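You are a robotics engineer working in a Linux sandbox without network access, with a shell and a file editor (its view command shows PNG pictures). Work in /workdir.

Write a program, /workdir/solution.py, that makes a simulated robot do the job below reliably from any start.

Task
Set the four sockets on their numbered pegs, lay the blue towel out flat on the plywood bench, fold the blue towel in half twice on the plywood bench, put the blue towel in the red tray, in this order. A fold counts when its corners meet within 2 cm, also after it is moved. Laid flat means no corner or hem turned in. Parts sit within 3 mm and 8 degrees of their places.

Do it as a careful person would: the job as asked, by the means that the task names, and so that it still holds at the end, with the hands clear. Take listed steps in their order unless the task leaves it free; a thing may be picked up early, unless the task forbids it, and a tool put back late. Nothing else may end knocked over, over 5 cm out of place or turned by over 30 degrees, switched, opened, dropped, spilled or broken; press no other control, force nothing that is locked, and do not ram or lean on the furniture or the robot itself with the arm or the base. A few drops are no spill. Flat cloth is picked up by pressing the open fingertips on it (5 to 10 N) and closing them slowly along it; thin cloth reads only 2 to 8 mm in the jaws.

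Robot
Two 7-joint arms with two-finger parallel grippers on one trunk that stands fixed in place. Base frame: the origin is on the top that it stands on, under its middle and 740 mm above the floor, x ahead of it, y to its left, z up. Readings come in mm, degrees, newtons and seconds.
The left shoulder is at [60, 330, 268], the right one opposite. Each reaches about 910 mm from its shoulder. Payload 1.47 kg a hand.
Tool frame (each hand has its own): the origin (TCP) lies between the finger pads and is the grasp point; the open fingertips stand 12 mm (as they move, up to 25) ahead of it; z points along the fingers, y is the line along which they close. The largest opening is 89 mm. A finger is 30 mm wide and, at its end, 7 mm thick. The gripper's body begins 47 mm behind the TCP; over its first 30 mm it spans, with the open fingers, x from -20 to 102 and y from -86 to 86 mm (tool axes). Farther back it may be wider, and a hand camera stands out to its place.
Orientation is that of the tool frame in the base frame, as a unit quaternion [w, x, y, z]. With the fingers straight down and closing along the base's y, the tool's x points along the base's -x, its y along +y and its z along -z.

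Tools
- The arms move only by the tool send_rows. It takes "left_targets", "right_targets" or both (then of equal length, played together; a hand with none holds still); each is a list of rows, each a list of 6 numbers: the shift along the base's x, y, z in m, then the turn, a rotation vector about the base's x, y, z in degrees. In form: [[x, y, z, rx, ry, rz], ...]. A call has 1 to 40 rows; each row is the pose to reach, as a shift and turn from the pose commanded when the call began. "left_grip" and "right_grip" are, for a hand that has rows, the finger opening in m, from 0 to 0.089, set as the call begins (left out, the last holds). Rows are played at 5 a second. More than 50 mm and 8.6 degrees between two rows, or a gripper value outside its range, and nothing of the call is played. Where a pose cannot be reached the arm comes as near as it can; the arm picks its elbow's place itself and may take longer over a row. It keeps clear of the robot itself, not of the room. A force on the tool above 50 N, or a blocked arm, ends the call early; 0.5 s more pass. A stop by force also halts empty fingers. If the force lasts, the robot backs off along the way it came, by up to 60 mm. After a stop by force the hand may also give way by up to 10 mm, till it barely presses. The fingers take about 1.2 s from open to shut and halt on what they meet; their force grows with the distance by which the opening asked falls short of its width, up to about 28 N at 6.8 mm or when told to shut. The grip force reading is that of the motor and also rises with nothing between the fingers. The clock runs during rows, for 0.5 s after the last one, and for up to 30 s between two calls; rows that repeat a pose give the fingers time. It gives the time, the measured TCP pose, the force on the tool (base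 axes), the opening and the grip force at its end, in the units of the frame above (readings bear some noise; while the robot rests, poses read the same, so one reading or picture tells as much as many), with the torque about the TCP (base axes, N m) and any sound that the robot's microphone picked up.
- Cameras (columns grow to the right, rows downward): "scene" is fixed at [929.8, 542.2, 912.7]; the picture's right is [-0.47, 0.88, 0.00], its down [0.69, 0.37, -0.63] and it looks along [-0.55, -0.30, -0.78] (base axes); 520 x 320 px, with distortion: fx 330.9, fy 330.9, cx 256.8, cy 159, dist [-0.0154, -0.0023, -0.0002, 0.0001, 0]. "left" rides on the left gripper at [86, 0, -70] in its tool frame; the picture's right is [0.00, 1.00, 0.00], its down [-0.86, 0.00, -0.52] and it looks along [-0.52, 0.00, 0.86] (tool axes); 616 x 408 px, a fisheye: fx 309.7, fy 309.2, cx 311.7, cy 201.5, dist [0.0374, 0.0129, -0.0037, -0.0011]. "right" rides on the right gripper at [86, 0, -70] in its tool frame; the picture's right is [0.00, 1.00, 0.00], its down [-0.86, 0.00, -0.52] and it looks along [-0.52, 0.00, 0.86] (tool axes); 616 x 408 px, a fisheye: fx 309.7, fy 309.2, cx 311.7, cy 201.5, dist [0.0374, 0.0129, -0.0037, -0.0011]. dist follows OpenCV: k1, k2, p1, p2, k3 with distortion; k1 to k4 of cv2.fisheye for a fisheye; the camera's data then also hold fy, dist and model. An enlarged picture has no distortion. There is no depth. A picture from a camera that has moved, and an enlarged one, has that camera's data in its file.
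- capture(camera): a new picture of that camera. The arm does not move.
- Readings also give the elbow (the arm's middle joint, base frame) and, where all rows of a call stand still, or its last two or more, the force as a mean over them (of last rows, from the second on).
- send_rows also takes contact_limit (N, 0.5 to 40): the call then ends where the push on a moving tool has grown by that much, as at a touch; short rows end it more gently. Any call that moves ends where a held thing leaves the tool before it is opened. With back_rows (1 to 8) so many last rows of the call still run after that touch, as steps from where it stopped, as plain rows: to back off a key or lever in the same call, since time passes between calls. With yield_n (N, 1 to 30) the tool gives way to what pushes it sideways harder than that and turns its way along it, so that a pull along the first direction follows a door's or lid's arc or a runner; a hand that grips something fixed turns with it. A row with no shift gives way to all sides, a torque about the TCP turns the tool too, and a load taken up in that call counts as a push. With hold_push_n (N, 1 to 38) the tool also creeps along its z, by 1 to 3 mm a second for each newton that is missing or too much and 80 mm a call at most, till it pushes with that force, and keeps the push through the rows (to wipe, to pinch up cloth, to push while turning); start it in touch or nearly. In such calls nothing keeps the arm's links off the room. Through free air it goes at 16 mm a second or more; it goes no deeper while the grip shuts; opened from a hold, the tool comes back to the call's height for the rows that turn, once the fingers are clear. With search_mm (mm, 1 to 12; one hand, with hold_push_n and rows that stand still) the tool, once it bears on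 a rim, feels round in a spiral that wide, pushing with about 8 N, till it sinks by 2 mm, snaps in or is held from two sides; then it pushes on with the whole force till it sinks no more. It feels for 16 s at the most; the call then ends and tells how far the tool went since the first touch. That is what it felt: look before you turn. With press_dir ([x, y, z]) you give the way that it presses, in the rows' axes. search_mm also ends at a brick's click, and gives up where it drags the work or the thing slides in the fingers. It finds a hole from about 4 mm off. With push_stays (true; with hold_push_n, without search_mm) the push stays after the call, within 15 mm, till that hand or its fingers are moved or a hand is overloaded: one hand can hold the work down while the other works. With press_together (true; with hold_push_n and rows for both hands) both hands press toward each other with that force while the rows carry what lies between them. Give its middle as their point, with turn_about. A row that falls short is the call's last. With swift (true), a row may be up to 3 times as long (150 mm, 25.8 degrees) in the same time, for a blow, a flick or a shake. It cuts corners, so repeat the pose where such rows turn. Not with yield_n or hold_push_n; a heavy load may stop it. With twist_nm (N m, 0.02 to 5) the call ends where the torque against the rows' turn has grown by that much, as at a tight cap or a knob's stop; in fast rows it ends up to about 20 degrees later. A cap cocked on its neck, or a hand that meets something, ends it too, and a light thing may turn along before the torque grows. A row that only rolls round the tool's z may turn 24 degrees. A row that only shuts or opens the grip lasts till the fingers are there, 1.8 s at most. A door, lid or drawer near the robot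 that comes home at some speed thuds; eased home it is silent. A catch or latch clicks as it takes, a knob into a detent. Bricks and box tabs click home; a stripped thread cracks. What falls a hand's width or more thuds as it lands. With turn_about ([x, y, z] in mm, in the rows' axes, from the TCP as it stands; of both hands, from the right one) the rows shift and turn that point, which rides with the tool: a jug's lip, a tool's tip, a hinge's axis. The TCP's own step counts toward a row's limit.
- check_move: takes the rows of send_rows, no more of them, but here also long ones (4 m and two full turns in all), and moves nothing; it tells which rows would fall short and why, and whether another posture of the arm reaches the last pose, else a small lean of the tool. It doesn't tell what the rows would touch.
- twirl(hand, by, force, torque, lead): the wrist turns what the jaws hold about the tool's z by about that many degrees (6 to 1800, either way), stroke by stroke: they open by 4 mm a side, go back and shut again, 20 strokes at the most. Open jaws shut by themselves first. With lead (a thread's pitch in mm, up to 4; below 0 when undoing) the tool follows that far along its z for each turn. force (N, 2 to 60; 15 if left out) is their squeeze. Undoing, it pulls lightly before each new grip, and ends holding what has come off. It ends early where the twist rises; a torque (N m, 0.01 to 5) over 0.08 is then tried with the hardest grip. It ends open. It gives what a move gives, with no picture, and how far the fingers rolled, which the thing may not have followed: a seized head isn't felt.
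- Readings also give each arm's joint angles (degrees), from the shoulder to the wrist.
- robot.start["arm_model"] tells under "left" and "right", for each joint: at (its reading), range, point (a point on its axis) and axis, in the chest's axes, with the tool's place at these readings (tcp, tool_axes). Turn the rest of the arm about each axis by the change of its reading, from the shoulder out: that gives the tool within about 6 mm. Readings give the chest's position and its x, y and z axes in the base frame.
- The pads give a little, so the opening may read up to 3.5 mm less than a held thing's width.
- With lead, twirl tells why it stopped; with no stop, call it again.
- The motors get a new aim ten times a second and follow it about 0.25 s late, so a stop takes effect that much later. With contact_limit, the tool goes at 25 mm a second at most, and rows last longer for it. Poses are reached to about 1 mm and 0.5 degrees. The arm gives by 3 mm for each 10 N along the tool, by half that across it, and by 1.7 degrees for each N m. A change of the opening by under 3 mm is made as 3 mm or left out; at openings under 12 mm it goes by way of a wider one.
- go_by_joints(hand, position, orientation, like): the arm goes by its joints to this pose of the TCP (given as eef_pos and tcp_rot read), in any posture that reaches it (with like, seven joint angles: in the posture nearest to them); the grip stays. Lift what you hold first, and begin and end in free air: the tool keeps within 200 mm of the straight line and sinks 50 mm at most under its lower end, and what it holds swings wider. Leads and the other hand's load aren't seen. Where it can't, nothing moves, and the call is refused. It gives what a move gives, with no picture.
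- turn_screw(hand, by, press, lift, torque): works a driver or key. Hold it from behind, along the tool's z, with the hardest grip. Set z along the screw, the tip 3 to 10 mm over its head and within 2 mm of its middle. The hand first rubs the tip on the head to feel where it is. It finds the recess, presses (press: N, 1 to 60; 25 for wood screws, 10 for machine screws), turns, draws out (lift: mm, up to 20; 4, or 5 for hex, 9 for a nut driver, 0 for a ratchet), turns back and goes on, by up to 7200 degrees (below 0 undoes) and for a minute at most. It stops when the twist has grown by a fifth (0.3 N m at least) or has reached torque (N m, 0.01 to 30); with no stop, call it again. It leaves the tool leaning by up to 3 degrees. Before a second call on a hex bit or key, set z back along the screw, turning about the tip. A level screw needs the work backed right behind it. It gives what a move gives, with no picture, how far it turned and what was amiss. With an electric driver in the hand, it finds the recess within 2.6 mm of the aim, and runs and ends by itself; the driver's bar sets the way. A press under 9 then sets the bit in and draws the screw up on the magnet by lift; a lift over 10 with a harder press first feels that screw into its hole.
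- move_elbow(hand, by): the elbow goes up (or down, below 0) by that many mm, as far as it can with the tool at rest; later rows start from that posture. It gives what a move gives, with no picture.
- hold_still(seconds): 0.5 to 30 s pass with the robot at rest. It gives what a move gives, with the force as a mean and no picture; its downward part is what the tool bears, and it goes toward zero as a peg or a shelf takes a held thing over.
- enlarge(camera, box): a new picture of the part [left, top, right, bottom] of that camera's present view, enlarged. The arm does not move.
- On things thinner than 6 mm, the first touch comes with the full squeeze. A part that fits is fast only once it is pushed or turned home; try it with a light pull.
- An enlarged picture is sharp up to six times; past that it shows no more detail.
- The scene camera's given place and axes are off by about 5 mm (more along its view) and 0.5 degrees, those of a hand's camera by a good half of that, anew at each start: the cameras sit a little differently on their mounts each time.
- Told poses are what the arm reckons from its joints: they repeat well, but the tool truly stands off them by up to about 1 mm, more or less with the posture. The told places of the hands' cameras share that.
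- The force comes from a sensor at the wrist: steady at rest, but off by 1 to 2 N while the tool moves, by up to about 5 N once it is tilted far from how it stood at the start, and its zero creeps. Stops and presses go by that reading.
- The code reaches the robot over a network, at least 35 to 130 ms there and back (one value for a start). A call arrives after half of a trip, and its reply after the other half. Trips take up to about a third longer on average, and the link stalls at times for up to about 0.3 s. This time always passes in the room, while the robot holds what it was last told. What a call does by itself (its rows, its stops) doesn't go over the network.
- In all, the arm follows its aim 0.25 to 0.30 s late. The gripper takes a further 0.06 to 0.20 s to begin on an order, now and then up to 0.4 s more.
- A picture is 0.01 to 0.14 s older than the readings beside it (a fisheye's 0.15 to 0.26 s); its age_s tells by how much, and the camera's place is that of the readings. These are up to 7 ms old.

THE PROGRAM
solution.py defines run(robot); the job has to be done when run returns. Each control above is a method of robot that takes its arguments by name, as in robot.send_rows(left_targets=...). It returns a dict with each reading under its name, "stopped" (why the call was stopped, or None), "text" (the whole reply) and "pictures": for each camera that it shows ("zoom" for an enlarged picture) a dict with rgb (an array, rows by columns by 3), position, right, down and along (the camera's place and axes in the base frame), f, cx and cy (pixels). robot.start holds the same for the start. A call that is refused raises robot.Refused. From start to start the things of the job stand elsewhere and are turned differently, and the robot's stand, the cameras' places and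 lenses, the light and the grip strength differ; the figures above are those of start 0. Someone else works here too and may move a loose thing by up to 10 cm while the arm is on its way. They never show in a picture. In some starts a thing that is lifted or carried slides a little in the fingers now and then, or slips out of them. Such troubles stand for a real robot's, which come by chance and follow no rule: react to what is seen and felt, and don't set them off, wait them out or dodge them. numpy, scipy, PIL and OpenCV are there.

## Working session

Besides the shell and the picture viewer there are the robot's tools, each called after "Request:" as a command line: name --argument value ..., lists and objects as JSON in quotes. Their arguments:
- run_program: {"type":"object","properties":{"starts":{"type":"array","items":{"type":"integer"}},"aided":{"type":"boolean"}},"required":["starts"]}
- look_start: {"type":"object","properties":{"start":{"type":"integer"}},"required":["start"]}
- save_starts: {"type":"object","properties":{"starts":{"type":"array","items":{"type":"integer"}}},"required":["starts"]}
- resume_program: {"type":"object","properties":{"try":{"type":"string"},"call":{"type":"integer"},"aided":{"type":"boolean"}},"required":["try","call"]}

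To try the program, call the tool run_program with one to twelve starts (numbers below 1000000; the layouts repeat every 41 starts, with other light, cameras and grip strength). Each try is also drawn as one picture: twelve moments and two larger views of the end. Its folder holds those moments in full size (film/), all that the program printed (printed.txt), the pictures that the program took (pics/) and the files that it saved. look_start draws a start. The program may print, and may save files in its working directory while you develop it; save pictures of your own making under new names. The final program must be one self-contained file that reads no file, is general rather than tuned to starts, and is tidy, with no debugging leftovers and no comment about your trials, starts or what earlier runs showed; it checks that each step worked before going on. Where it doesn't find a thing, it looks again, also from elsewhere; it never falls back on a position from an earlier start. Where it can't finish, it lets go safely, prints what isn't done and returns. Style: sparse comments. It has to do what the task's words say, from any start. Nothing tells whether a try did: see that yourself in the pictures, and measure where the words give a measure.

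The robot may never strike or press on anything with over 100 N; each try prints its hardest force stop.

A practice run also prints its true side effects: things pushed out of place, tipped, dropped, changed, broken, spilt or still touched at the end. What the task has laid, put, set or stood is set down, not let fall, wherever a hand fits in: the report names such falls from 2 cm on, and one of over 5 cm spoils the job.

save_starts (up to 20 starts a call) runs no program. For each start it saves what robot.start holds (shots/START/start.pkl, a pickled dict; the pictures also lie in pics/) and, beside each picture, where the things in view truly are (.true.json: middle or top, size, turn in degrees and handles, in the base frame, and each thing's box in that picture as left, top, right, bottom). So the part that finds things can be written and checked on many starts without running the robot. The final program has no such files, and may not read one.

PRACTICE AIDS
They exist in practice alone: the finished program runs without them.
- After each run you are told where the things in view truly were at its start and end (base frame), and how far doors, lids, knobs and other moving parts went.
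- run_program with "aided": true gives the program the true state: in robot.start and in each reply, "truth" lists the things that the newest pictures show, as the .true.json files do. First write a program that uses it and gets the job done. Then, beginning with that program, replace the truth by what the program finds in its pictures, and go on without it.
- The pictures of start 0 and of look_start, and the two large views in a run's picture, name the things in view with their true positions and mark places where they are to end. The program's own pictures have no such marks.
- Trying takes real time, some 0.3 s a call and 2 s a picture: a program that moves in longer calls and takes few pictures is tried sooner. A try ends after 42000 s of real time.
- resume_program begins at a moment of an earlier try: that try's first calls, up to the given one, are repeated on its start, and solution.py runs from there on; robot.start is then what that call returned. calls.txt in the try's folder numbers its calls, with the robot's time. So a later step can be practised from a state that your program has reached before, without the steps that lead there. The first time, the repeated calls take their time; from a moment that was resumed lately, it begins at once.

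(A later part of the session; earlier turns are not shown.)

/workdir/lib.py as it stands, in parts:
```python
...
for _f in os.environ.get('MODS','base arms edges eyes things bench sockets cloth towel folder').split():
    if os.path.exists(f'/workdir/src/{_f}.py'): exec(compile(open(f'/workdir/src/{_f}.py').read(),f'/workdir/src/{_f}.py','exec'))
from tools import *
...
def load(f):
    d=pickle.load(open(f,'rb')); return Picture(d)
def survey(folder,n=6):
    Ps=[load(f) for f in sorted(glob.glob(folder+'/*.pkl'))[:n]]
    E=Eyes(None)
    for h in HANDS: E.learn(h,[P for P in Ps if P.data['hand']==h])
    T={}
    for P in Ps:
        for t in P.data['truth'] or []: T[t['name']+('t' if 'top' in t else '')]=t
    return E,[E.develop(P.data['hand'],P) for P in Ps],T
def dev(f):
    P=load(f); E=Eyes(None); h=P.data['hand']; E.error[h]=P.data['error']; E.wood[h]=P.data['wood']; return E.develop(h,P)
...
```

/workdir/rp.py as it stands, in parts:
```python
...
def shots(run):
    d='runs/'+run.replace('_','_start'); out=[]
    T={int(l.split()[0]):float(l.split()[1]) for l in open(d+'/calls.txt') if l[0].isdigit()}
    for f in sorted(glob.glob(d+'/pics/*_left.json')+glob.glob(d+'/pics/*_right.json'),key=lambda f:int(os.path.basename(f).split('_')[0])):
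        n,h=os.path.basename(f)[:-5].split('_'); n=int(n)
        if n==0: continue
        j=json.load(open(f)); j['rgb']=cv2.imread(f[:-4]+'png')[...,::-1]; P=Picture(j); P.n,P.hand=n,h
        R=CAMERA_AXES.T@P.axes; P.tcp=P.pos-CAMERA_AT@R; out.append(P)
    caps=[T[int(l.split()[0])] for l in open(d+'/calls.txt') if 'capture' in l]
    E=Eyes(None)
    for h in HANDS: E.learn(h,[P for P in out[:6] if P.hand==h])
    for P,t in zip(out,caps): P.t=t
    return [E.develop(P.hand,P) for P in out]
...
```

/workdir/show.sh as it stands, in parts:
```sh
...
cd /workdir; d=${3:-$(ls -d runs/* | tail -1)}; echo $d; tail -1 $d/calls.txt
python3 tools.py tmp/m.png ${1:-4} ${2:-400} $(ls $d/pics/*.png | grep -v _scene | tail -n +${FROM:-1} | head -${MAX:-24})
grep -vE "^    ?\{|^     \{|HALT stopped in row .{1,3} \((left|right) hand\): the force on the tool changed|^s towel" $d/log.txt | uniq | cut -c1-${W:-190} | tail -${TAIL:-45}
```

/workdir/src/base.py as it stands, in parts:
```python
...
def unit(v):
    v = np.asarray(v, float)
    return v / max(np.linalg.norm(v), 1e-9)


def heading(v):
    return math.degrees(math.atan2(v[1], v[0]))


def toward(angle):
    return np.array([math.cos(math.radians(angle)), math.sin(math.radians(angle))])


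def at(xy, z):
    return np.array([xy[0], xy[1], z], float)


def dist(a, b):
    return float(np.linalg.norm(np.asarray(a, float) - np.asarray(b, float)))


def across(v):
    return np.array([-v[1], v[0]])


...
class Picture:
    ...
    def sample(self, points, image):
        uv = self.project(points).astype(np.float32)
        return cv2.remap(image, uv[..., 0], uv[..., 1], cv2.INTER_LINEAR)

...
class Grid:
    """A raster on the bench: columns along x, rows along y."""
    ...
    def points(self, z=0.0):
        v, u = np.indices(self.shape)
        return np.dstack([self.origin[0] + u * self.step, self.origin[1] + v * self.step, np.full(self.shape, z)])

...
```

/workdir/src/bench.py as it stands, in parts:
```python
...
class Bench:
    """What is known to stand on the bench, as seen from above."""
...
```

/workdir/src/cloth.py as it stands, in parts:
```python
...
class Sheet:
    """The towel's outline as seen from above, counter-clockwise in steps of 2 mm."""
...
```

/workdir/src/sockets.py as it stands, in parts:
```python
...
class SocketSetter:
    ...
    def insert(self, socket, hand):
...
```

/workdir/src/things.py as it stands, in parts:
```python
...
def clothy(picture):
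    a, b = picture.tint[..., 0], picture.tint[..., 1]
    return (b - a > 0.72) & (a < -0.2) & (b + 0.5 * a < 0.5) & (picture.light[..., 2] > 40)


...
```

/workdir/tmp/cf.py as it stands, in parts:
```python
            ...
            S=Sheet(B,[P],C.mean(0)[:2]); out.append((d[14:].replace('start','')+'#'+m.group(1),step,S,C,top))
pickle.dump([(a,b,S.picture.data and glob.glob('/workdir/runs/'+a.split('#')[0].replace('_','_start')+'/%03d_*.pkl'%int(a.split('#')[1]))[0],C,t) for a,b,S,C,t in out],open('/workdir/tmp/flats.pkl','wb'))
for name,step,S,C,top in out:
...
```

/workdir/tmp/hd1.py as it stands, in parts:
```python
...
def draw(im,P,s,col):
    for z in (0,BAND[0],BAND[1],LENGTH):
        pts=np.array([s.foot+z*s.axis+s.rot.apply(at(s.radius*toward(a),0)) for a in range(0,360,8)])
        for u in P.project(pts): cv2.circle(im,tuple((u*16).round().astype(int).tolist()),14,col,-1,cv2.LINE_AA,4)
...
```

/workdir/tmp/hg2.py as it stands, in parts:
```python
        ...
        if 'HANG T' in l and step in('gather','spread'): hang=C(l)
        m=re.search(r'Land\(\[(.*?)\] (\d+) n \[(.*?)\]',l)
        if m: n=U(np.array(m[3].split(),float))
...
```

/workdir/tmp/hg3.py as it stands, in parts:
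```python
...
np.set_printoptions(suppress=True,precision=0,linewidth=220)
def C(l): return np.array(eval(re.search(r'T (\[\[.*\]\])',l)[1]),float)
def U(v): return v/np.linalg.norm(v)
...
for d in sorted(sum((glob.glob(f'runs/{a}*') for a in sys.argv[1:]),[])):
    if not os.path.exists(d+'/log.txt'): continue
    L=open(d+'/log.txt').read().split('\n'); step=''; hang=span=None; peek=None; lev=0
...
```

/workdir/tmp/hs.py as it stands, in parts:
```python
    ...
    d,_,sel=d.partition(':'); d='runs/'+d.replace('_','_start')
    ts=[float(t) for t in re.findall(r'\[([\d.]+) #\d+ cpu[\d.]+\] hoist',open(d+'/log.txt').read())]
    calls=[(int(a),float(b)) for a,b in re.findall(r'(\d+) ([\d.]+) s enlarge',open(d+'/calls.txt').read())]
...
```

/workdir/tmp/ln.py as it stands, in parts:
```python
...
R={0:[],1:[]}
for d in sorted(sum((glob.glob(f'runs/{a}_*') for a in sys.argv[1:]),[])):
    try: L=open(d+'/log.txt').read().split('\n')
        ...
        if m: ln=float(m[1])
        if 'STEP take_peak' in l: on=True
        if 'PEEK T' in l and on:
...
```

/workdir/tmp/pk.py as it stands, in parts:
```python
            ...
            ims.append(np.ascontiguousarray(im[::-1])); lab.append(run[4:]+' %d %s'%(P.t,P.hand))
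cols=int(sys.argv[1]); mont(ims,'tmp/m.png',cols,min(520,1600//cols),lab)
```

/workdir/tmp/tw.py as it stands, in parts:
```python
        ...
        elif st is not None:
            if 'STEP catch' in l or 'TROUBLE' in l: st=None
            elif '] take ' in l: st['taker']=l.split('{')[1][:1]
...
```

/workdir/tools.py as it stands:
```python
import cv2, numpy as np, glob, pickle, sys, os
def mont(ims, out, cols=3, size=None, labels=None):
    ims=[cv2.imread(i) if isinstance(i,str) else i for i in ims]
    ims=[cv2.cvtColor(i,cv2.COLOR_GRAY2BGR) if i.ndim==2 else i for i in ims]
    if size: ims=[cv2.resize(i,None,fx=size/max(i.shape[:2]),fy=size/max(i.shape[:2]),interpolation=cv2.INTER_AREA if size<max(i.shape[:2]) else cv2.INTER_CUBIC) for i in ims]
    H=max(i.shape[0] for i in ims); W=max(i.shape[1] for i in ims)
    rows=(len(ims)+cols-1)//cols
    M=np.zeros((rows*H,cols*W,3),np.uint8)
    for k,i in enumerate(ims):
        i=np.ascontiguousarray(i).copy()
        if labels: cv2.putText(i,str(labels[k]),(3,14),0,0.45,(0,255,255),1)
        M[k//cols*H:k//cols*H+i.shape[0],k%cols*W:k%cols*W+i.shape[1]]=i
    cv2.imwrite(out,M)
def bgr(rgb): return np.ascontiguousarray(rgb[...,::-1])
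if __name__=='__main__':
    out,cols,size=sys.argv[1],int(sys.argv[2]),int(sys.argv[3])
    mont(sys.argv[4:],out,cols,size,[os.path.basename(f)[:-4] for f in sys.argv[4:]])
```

```bash
cd /workdir && cat lib.py | head -60; cat > tmp/hp.py <<'E'
import sys; sys.path.insert(0,'/workdir')
from lib import *
import re
ims=[];lab=[]
for run in sys.argv[2:]:
    d='runs/'+run.replace('_','_start'); L=open(d+'/log.txt').read()
    t=float(re.search(r'\[([\d.]+) #\d+ cpu[\d.]+\] hoist',L)[1])
    calls=[l.split() for l in open(d+'/calls.txt') if l[0].isdigit()]
    pics=[c for c in calls if c[3] in('capture','enlarge')]
    k=next(i for i,c in enumerate(pics) if float(c[1])>=t-0.05 and c[3]=='enlarge')
    fs=sorted([f for f in glob.glob(d+'/pics/*.png') if not os.path.basename(f).startswith('000')])
    print(run,t,pics[k],fs[k],len(fs),len(pics))
    ims.append(cv2.imread(fs[k])); lab.append(run)
mont(ims,'tmp/m.png',int(sys.argv[1]),400,lab)
E
python3 tmp/hp.py 4 133_130 133_133 133_134 133_138 133_135 133_137 133_141 132_122 134_210 134_214 134_213 133_140
```

```text
import sys,pickle,json,glob,os,time
for _f in os.environ.get('MODS','base arms edges eyes things bench sockets cloth towel folder').split():
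    if os.path.exists(f'/workdir/src/{_f}.py'): exec(compile(open(f'/workdir/src/{_f}.py').read(),f'/workdir/src/{_f}.py','exec'))
from tools import *
np.set_printoptions(suppress=True,precision=2,linewidth=220)
def load(f):
    d=pickle.load(open(f,'rb')); return Picture(d)
def survey(folder,n=6):
    Ps=[load(f) for f in sorted(glob.glob(folder+'/*.pkl'))[:n]]
    E=Eyes(None)
    for h in HANDS: E.learn(h,[P for P in Ps if P.data['hand']==h])
    T={}
    for P in Ps:
        for t in P.data['truth'] or []: T[t['name']+('t' if 'top' in t else '')]=t
    return E,[E.develop(P.data['hand'],P) for P in Ps],T
def dev(f):
    P=load(f); E=Eyes(None); h=P.data['hand']; E.error[h]=P.data['error']; E.wood[h]=P.data['wood']; return E.develop(h,P)
NAMES=[n+' millimetre socket' for n in ('thirteen','seventeen','nineteen','twenty-four')]
def true_pegs(T):
    b=T['plywood bencht']; e=toward(b['yaw']); return np.array([np.array(b['top'][:2])-402*e+(-140+(k-1.5)*52)*across(e) for k in range(4)])
133_130 425.9 ['285', '425.9', 's', 'enlarge'] runs/133_start130/pics/327_zoom.png 84 84
133_133 404.9 ['245', '405.0', 's', 'enlarge'] runs/133_start133/pics/282_zoom.png 104 104
133_134 336.1 ['213', '336.2', 's', 'enlarge'] runs/133_start134/pics/251_zoom.png 77 77
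133_138 329.9 ['214', '330.0', 's', 'enlarge'] runs/133_start138/pics/251_zoom.png 62 62
133_135 409.3 ['280', '409.4', 's', 'enlarge'] runs/133_start135/pics/319_zoom.png 74 74
133_137 315.4 ['192', '315.6', 's', 'enlarge'] runs/133_start137/pics/226_zoom.png 56 56
133_141 363.1 ['231', '363.3', 's', 'enlarge'] runs/133_start141/pics/269_zoom.png 66 66
132_122 372.6 ['245', '372.7', 's', 'enlarge'] runs/132_start122/pics/282_zoom.png 65 65
134_210 606.4 ['388', '606.4', 's', 'enlarge'] runs/134_start210/pics/434_zoom.png 77 77
134_214 353.0 ['217', '353.1', 's', 'enlarge'] runs/134_start214/pics/253_zoom.png 85 85
134_213 351.7 ['227', '351.9', 's', 'enlarge'] runs/134_start213/pics/265_zoom.png 80 80
133_140 380.5 ['253', '380.6', 's', 'enlarge'] runs/133_start140/pics/291_zoom.png 87 87
```

View /workdir/tmp/m.png

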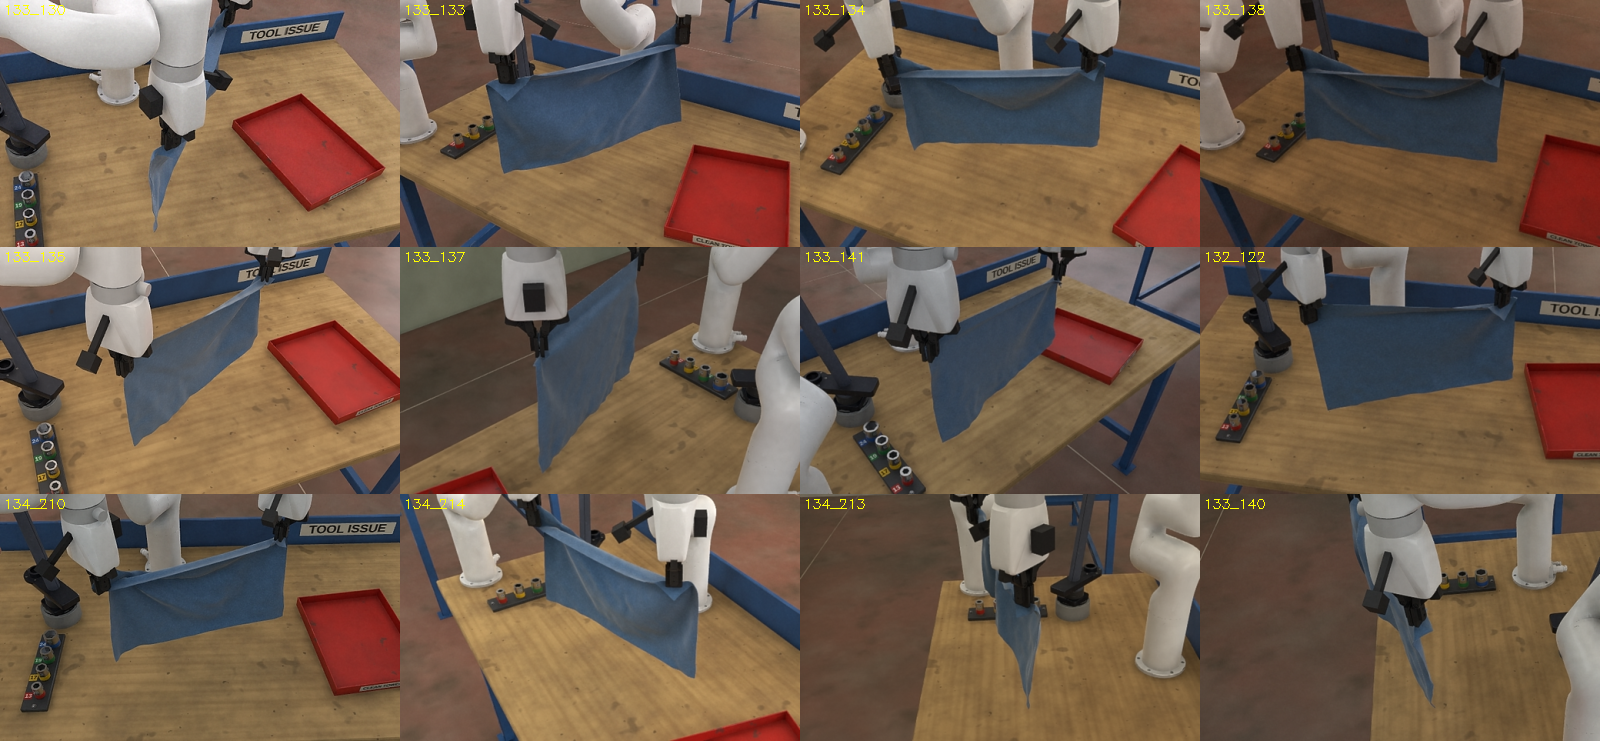

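```bash
cd /workdir && python3 - <<'E'
import cv2,numpy as np
fs=['runs/133_start134/pics/251_zoom.png','runs/133_start138/pics/251_zoom.png','runs/134_start210/pics/434_zoom.png','runs/132_start122/pics/282_zoom.png']
ims=[cv2.imread(f) for f in fs]; print(ims[0].shape)
h,w=ims[0].shape[:2]
ims=[cv2.resize(i[int(0.0*h):int(0.72*h),int(0.12*w):int(0.85*w)],(800,490),interpolation=cv2.INTER_CUBIC) for i in ims]
ims=[np.clip(i.astype(float)*1.5,0,255).astype(np.uint8) for i in ims]
cv2.imwrite('tmp/m.png',np.vstack([np.hstack(ims[:2]),np.hstack(ims[2:])]))
E
```

```text
(321, 520, 3)
```

View /workdir/tmp/m.png

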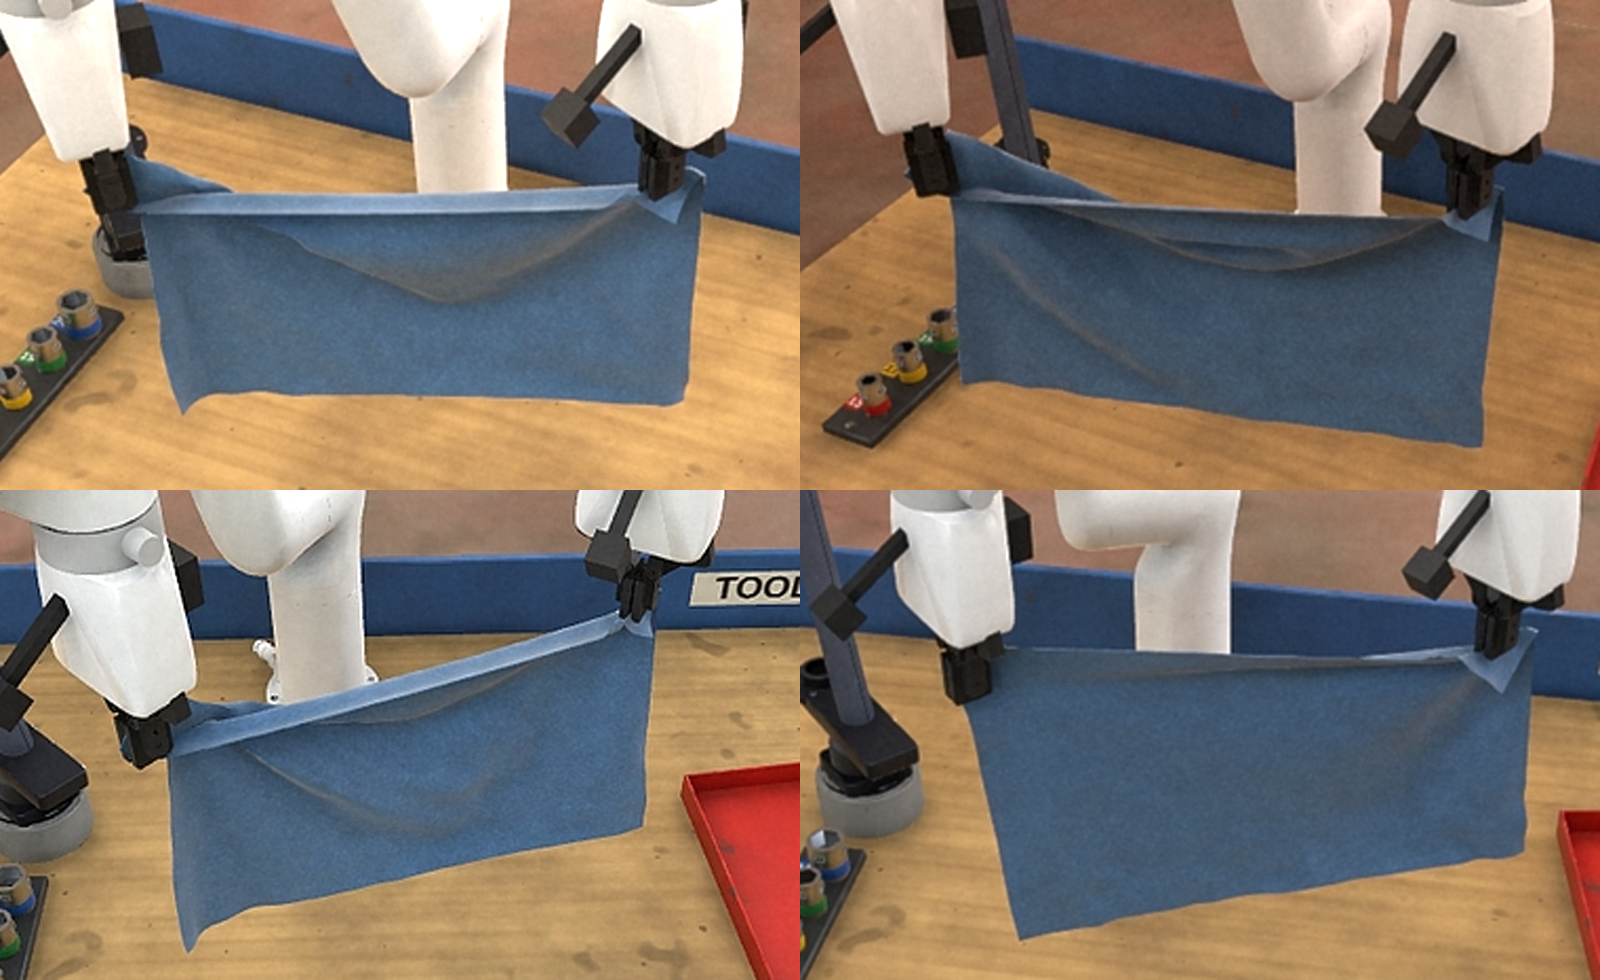

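```bash
cd /workdir && python3 -c "
import pickle,glob
d=pickle.load(open(sorted(glob.glob('shots/*/start.pkl'))[0],'rb')); print(d['arm_model']['left']['range'])"
cat > tmp/pq.py <<'E'
import sys; sys.path.insert(0,'/workdir')
from lib import *
import re
def C(l): return np.array(eval(re.search(r'T (\[\[.*\]\])',l)[1]),float)
out=[]
for d in sorted(sum((glob.glob(f'runs/{a}_*') for a in ('123','126','132','133','134','135')),[])):
    if not os.path.exists(d+'/log.txt'): continue
    L=open(d+'/log.txt').read().split('\n'); B=None; cur=None
    for i,l in enumerate(L):
        m=re.search(r'Land\(\[(.*?)\] (\d+) n \[(.*?)\]',l)
        if m: end=np.array(m[1].split(),float); e=toward(float(m[2])); n=np.array(m[3].split(),float); n=np.sign(across(e)@n)*across(e)
        if 'STEP take_peak' in l:
            q=re.search(r"\{'(\w+)': 30\}.*? \[(.*?)\]",L[i+1]); cur=None
            if q: free=q[1]; fp=np.array(q[2].split(),float)[:2]; cur=dict(run=d[5:].replace('start',''),end=end,n=n,kept=2*end-fp,free=free,hang=None,f=None,taken=False,peek=None)
        m=re.search(r'#(\d+) cpu0\] peek',l)
        if m and cur and 'pic' not in cur:
            fs=glob.glob(d+'/%03d_*.pkl'%int(m[1]))
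            if not fs: cur=None; continue
            cur['pic']=fs[0]
            if 'PEEK T' in L[i+1]: cur['peek']=C(L[i+1])
            if B is None: E,Ps,T=survey(d); B=Bench(); B.draw(Ps)
            guess=end+110*unit(end-cur['kept'])-150*n
            try: s=Sheet(B,[dev(fs[0])],guess,half=300,step=1.0)
            except Trouble: cur=None; continue
            cur['line']=s.line; cur['hidden']=s.hidden; cur['tips']=[(t.xy,t.flaw,t.inward) for t in s.tips]; out.append(cur)
        if cur and 'STEP catch' in l: cur=None
        if cur and 'hoist  ->' in l: cur['taken']=True
        if cur and 'HANG T' in l and cur['hang'] is None: cur['hang']=C(l)
        if cur and 'LOOK' in l:
            cur['f']=max(map(float,l.split('faults')[1].strip(' []').split())) if 'faults' in l else None; cur=None
pickle.dump(out,open('tmp/peeks.pkl','wb')); print(len(out),sum(c['taken'] for c in out))
E
time python3 tmp/pq.py
cat > tmp/pv.py <<'E'
import sys; sys.path.insert(0,'/workdir')
from lib import *
D=[c for c in pickle.load(open('tmp/peeks.pkl','rb')) if c['taken'] and c['hang'] is not None]
def ln(c): h=c['hang']; k=h[:,2].argmax(); return np.linalg.norm(h[k]-h[3-k])
D.sort(key=ln); ims=[];lab=[]
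for c in D[::2]:
    P=dev(c['pic']); e=unit(c['end']-c['kept']); g=Grid((240,110),(310,170),2).points()
    pts=at(c['kept'],2)+g[...,:1]*at(e,0)-g[...,1:2]*at(c['n'],0); im=bgr(P.sample(pts,P.rgb))
    m=P.sample(pts,clothy(P).astype(np.uint8))>0; gg=im.astype(np.float32).sum(2); gg/=np.median(gg[m]); im//=2; im[m]=np.clip((gg[m]-0.6)/0.7*255,0,255)[:,None]
    ims.append(np.ascontiguousarray(im)); lab.append('%s len %d f%s'%(c['run'],ln(c),c['f']))
mont(ims,'tmp/m.png',5,320,lab)
E
python3 tmp/pv.py
```

```text
[[-175.0, 175.0], [-116.0, 118.0], [-175.0, 175.0], [-3.0, 181.0], [-175.0, 175.0], [-95.0, 178.0], [-175.0, 175.0]]
233 109
real	1m7.261s
user	1m4.317s
sys	0m4.130s
```

View /workdir/tmp/m.png

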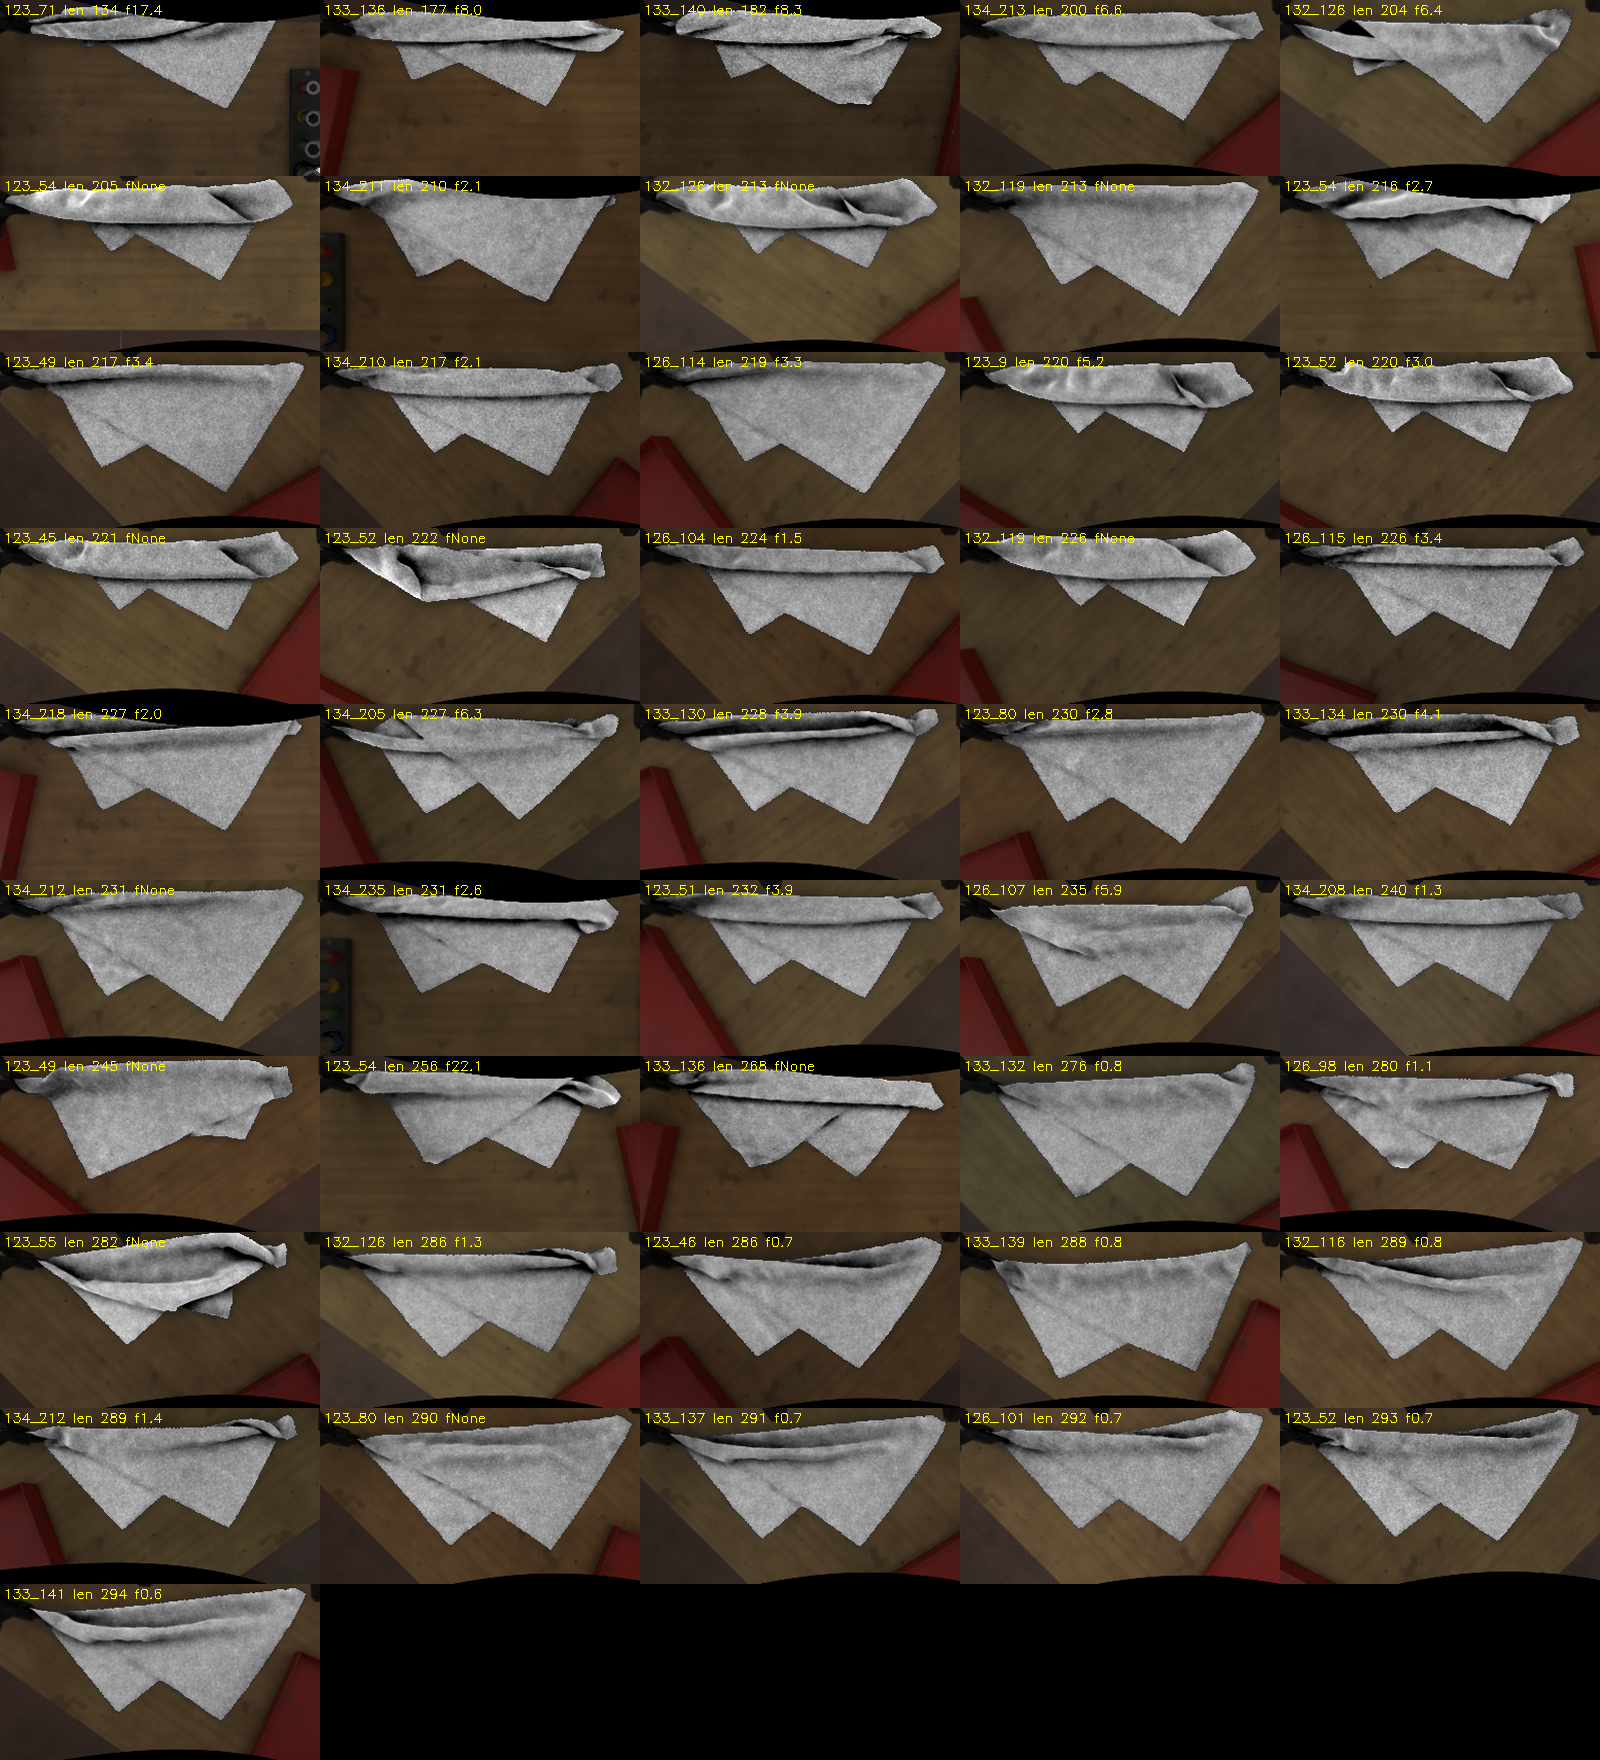

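```bash
cd /workdir && cat > tmp/pw.py <<'E'
import sys; sys.path.insert(0,'/workdir')
from lib import *
D=[c for c in pickle.load(open('tmp/peeks.pkl','rb')) if c['taken']]
def ln(c):
    h=c['hang']
    if h is None: return 0
    k=h[:,2].argmax(); return np.linalg.norm(h[k]-h[3-k])
rows=[]
for c in D:
    e=unit(c['end']-c['kept']); B=np.array([e,-c['n']]).T; q=(c['line']-c['kept'])@B
    poly=q.astype(np.float32)
    # the outline point reaching farthest along a way that leans toward the kept end
    near=q[q[:,0]<215]; p=near[np.argmax(near@toward(110))]
    dent=-min(cv2.pointPolygonTest(poly,tuple(map(float,s*p)),True) for s in np.linspace(.25,.6,8))
    tips=[((t[0]-c['kept'])@B,t[1]) for t in c['tips']]; fl=min([f for xy,f in tips if dist(xy,p)<15],default=99)
    far=q[q[:,0]>260]; pk=far[far[:,1].argmax()]
    rows.append((np.linalg.norm(p),c['run'],c['free'],heading(c['n']),*p,dent,fl,*pk,ln(c),-1 if c['hang'] is None else c['hang'][:,2].argmax(),c['f']))
for r in sorted(rows): print('r %3.0f %-8s %-5s n%4.0f p %3.0f %3.0f dent %3.0f flaw %2.0f peak %3.0f %3.0f | len %3.0f k%d f %s'%r)
E
python3 tmp/pw.py
```

```text
r  38 133_131  left  n 170 p  34  16 dent  21 flaw  8 peak 382 138 | len 217 k3 f 3.5
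r  91 126_98   right n 170 p  71  57 dent  59 flaw  6 peak 362 174 | len 230 k2 f 3.5
r  96 132_127  right n 170 p  76  58 dent  62 flaw  6 peak 367 160 | len 181 k0 f 5.8
r 101 123_71   right n  -0 p  97  28 dent  39 flaw 31 peak 368 148 | len 134 k2 f 17.4
r 107 132_123  right n 170 p  72  80 dent  62 flaw  7 peak 360 165 | len 142 k2 f 11.4
r 117 132_126  left  n 170 p  80  85 dent   9 flaw 15 peak 331 181 | len 204 k3 f 6.4
r 118 132_121  right n 180 p  81  86 dent  39 flaw 22 peak 333 174 | len 223 k0 f 4.4
r 130 135_309  right n 180 p  94  90 dent  42 flaw 21 peak 368 158 | len   0 k-1 f 2.1
r 140 133_140  left  n  -0 p 107  90 dent  33 flaw  4 peak 373 143 | len 183 k0 f 8.3
r 143 133_136  right n  -0 p 109  92 dent  40 flaw  4 peak 368 145 | len 178 k2 f 8.0
r 151 123_52   right n 180 p 128  80 dent  17 flaw 99 peak 367 161 | len 222 k1 f None
r 160 126_104  right n 180 p 140  77 dent  20 flaw  5 peak 351 127 | len 214 k3 f None
r 164 126_98   right n 170 p 116 117 dent  52 flaw 13 peak 368 148 | len 201 k2 f 17.7
r 168 134_213  left  n 170 p 134 101 dent  26 flaw 99 peak 363 173 | len 201 k0 f 6.6
r 168 123_54   right n 180 p 146  84 dent  23 flaw  5 peak 357 141 | len 206 k3 f None
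r 171 132_123  right n 170 p 148  86 dent  34 flaw  3 peak 365 136 | len 220 k3 f None
r 175 123_52   right n 180 p 147  95 dent  28 flaw  1 peak 367 133 | len 221 k1 f 3.0
r 175 134_211  left  n  -0 p 115 133 dent  39 flaw  7 peak 366 180 | len 211 k1 f 2.1
r 176 123_55   left  n 180 p 132 116 dent  24 flaw  4 peak 300 118 | len 221 k2 f 5.6
r 177 132_123  right n 170 p 130 120 dent  47 flaw 15 peak 373 169 | len 220 k2 f 5.6
r 180 133_140  right n  -0 p 119 135 dent  33 flaw 15 peak 336 155 | len 244 k2 f None
r 181 132_126  left  n 170 p 157  89 dent  25 flaw  2 peak 369 116 | len 213 k3 f None
r 181 134_214  right n 180 p 123 134 dent  31 flaw 15 peak 343 190 | len 207 k0 f None
r 184 123_9    right n 180 p 158  93 dent  28 flaw  3 peak 368 136 | len 204 k1 f None
r 184 135_325  left  n 180 p 158  94 dent  25 flaw  2 peak 370 121 | len   0 k-1 f 0.7
r 184 123_54   left  n  -0 p 122 138 dent  30 flaw  4 peak 370 139 | len 216 k1 f 2.7
r 184 134_213  left  n 170 p 118 141 dent  19 flaw  5 peak 304 157 | len 198 k3 f 5.2
r 185 123_9    right n 180 p 158  96 dent  24 flaw  2 peak 363 132 | len 220 k1 f 5.2
r 185 132_119  right n 180 p 163  89 dent  27 flaw  4 peak 362 128 | len 226 k1 f None
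r 188 135_301  left  n 180 p 134 131 dent  27 flaw  3 peak 300 132 | len   0 k-1 f None
r 188 123_45   left  n 170 p 161  97 dent  26 flaw  3 peak 370 137 | len 222 k3 f None
r 190 135_325  left  n 180 p 132 136 dent  33 flaw  5 peak 362 204 | len   0 k-1 f 7.5
r 191 135_304  right n  -0 p 122 147 dent  33 flaw  4 peak 370 152 | len   0 k-1 f 2.3
r 192 134_218  right n  -0 p 128 143 dent  29 flaw  5 peak 367 185 | len 227 k2 f 2.0
r 192 135_300  right n 160 p 163 102 dent  44 flaw  6 peak 377 149 | len   0 k-1 f 4.7
r 193 123_71   right n  -0 p 130 142 dent  34 flaw  4 peak 386 149 | len 226 k2 f 2.5
r 194 135_308  right n 160 p 135 140 dent  49 flaw  3 peak 318 130 | len   0 k-1 f 7.8
r 196 123_52   left  n 180 p 137 140 dent  28 flaw  6 peak 349 194 | len 215 k0 f 4.9
r 197 123_54   left  n  -0 p 134 144 dent  30 flaw 14 peak 375 155 | len 257 k0 f 22.1
r 197 132_119  right n 180 p 128 149 dent  34 flaw  5 peak 357 211 | len 214 k1 f None
r 197 123_51   left  n 180 p 122 155 dent  27 flaw  4 peak 355 190 | len 228 k3 f 2.6
r 200 134_222  right n  -0 p 124 156 dent  32 flaw  2 peak 384 149 | len 218 k1 f None
r 200 135_301  right n 180 p 137 146 dent  29 flaw 16 peak 378 129 | len   0 k-1 f 3.0
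r 201 126_104  left  n 180 p 141 144 dent  29 flaw  4 peak 374 184 | len 224 k2 f 1.5
r 201 134_205  right n 170 p 134 150 dent  41 flaw  5 peak 317 162 | len 228 k2 f 6.3
r 201 126_114  right n 180 p 134 151 dent  31 flaw  3 peak 365 213 | len 219 k0 f 3.3
r 202 134_235  left  n  -0 p 126 157 dent  31 flaw  3 peak 372 157 | len 232 k0 f 2.6
r 202 134_210  left  n 180 p 151 133 dent  29 flaw  4 peak 372 179 | len 218 k0 f 2.1
r 203 135_301  left  n 180 p 144 144 dent  30 flaw  5 peak 366 175 | len   0 k-1 f 3.1
r 203 132_124  right n 180 p 137 151 dent  30 flaw  3 peak 361 202 | len 224 k2 f 2.9
r 204 132_119  left  n 180 p 148 140 dent  28 flaw  4 peak 365 169 | len 233 k0 f 1.9
r 204 134_209  right n 170 p 128 158 dent  42 flaw  3 peak 363 206 | len 217 k0 f 6.3
r 205 135_310  left  n 180 p 133 155 dent  28 flaw  4 peak 361 216 | len   0 k-1 f 0.9
r 206 123_49   left  n 180 p 127 161 dent  29 flaw  4 peak 365 212 | len 217 k0 f 3.4
r 206 123_49   right n 170 p 104 178 dent  42 flaw  3 peak 260 111 | len 245 k1 f None
r 207 123_51   right n 180 p 151 141 dent  30 flaw  3 peak 365 168 | len 232 k2 f 3.9
r 207 133_136  right n  -0 p 140 153 dent  32 flaw 13 peak 350 172 | len 268 k0 f None
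r 208 123_70   left  n 180 p 133 159 dent  30 flaw  4 peak 357 197 | len 222 k0 f 3.0
r 208 133_133  right n 170 p 133 160 dent  45 flaw  5 peak 356 195 | len 229 k0 f 3.6
r 209 132_118  left  n 170 p 145 150 dent  25 flaw  3 peak 368 169 | len 232 k0 f 1.0
r 209 135_302  right n 180 p 136 159 dent  30 flaw  2 peak 365 207 | len   0 k-1 f 3.6
r 211 132_127  left  n 170 p 143 155 dent  19 flaw 12 peak 298 125 | len 227 k0 f None
r 211 134_214  left  n 180 p 132 165 dent  31 flaw  3 peak 362 217 | len 228 k0 f 2.4
r 212 133_130  right n 170 p 151 148 dent  39 flaw  3 peak 371 175 | len 228 k2 f 3.9
r 212 126_110  left  n 180 p 128 169 dent  32 flaw  3 peak 360 215 | len 231 k2 f 0.9
r 212 126_115  right n 180 p 152 148 dent  29 flaw  4 peak 377 175 | len 226 k0 f 3.4
r 213 135_309  right n 180 p 163 136 dent  30 flaw  3 peak 372 171 | len   0 k-1 f 3.6
r 214 134_208  left  n 180 p 156 146 dent  30 flaw  4 peak 371 173 | len 240 k0 f 1.3
r 214 134_212  right n 170 p 138 164 dent  43 flaw  4 peak 360 215 | len 231 k0 f None
r 215 133_134  left  n 180 p 155 149 dent  27 flaw  4 peak 376 173 | len 231 k0 f 4.1
r 216 123_45   right n 170 p 137 167 dent  47 flaw  4 peak 362 208 | len 231 k0 f 1.1
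r 217 135_308  left  n 160 p 159 148 dent  -1 flaw 12 peak 373 153 | len   0 k-1 f 1.7
r 217 123_80   right n 180 p 139 167 dent  29 flaw  3 peak 362 211 | len 230 k0 f 2.8
r 219 126_98   right n 170 p 154 155 dent  35 flaw 11 peak 376 160 | len 281 k2 f 1.1
r 221 126_107  right n 180 p 121 186 dent  24 flaw  3 peak 374 192 | len 236 k0 f 5.9
r 222 123_64   left  n 180 p 136 176 dent  26 flaw  4 peak 360 204 | len 239 k0 f 1.3
r 224 135_305  right n 170 p 145 171 dent  43 flaw  4 peak 353 207 | len   0 k-1 f 5.3
r 227 123_70   left  n 180 p 140 178 dent  16 flaw  5 peak 367 204 | len 270 k3 f None
r 228 123_9    left  n 180 p 136 183 dent  25 flaw  3 peak 367 211 | len 288 k3 f None
r 230 133_134  right n 180 p 130 189 dent  32 flaw 17 peak 362 171 | len 265 k0 f None
r 234 126_101  left  n 180 p 159 172 dent  29 flaw  3 peak 357 197 | len 293 k2 f 0.7
r 234 126_115  left  n 180 p 128 196 dent  21 flaw  3 peak 394 182 | len 294 k3 f None
r 235 123_55   left  n 180 p 175 157 dent  17 flaw  4 peak 369 107 | len 282 k1 f None
r 238 123_46   right n 180 p 157 179 dent  26 flaw  4 peak 354 203 | len 287 k2 f 0.7
r 239 132_116  left  n 180 p 151 185 dent  28 flaw  4 peak 365 207 | len 289 k2 f 0.8
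r 239 133_132  right n 180 p 134 198 dent  24 flaw  5 peak 369 212 | len 288 k1 f 0.6
r 240 123_51   right n 170 p 140 194 dent  32 flaw  5 peak 362 208 | len 290 k1 f None
r 240 134_212  right n 170 p 166 173 dent  37 flaw  3 peak 372 169 | len 290 k2 f 1.4
r 240 123_71   right n  -0 p 153 185 dent  23 flaw  4 peak 363 168 | len 287 k0 f None
r 241 133_139  right n 170 p 135 200 dent  35 flaw 17 peak 329 196 | len 279 k2 f 1.1
r 242 132_117  left  n 170 p 155 186 dent   3 flaw  6 peak 353 208 | len 282 k2 f 0.6
r 243 135_303  right n 170 p 155 187 dent  39 flaw  2 peak 360 206 | len   0 k-1 f 0.6
r 243 123_52   right n 180 p 153 189 dent  24 flaw  2 peak 353 196 | len 293 k2 f 0.7
r 243 132_128  right n 180 p 141 198 dent  21 flaw  4 peak 334 203 | len 255 k2 f 1.9
r 243 133_135  left  n 180 p 166 178 dent  24 flaw  3 peak 374 164 | len 290 k0 f 0.8
r 244 126_106  right n 170 p 152 191 dent  39 flaw  2 peak 350 204 | len 292 k2 f 0.6
r 244 135_307  left  n 180 p 153 190 dent  29 flaw  4 peak 358 201 | len   0 k-1 f 0.5
r 245 132_126  left  n 170 p 165 181 dent   1 flaw  4 peak 371 171 | len 287 k0 f 1.3
r 245 135_306  left  n 180 p 160 185 dent  20 flaw  4 peak 369 173 | len   0 k-1 f 0.6
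r 245 126_97   right n 180 p 167 180 dent  24 flaw  5 peak 361 207 | len 293 k2 f 0.7
r 246 133_141  left  n 170 p 159 188 dent   3 flaw  2 peak 359 203 | len 294 k2 f 0.6
r 247 132_122  left  n 180 p 154 193 dent  29 flaw  4 peak 357 210 | len 294 k2 f 0.5
r 251 133_138  left  n 180 p 208 141 dent  12 flaw 99 peak 354 185 | len 213 k0 f 1.2
r 253 123_55   right n 180 p 163 193 dent  26 flaw  3 peak 363 211 | len 291 k0 f 0.7
r 253 133_137  left  n 180 p 166 191 dent  28 flaw  3 peak 357 207 | len 292 k2 f 0.7
r 254 133_139  left  n 170 p 123 222 dent  -1 flaw  5 peak 387 209 | len 288 k3 f 0.8
r 258 134_206  right n 180 p 154 207 dent  22 flaw  3 peak 352 201 | len 283 k2 f 0.6
r 262 133_132  left  n 180 p 153 213 dent  22 flaw  9 peak 370 212 | len 276 k3 f 0.8
r 274 123_80   left  n 180 p 182 205 dent  31 flaw  3 peak 379 215 | len 291 k2 f None
```

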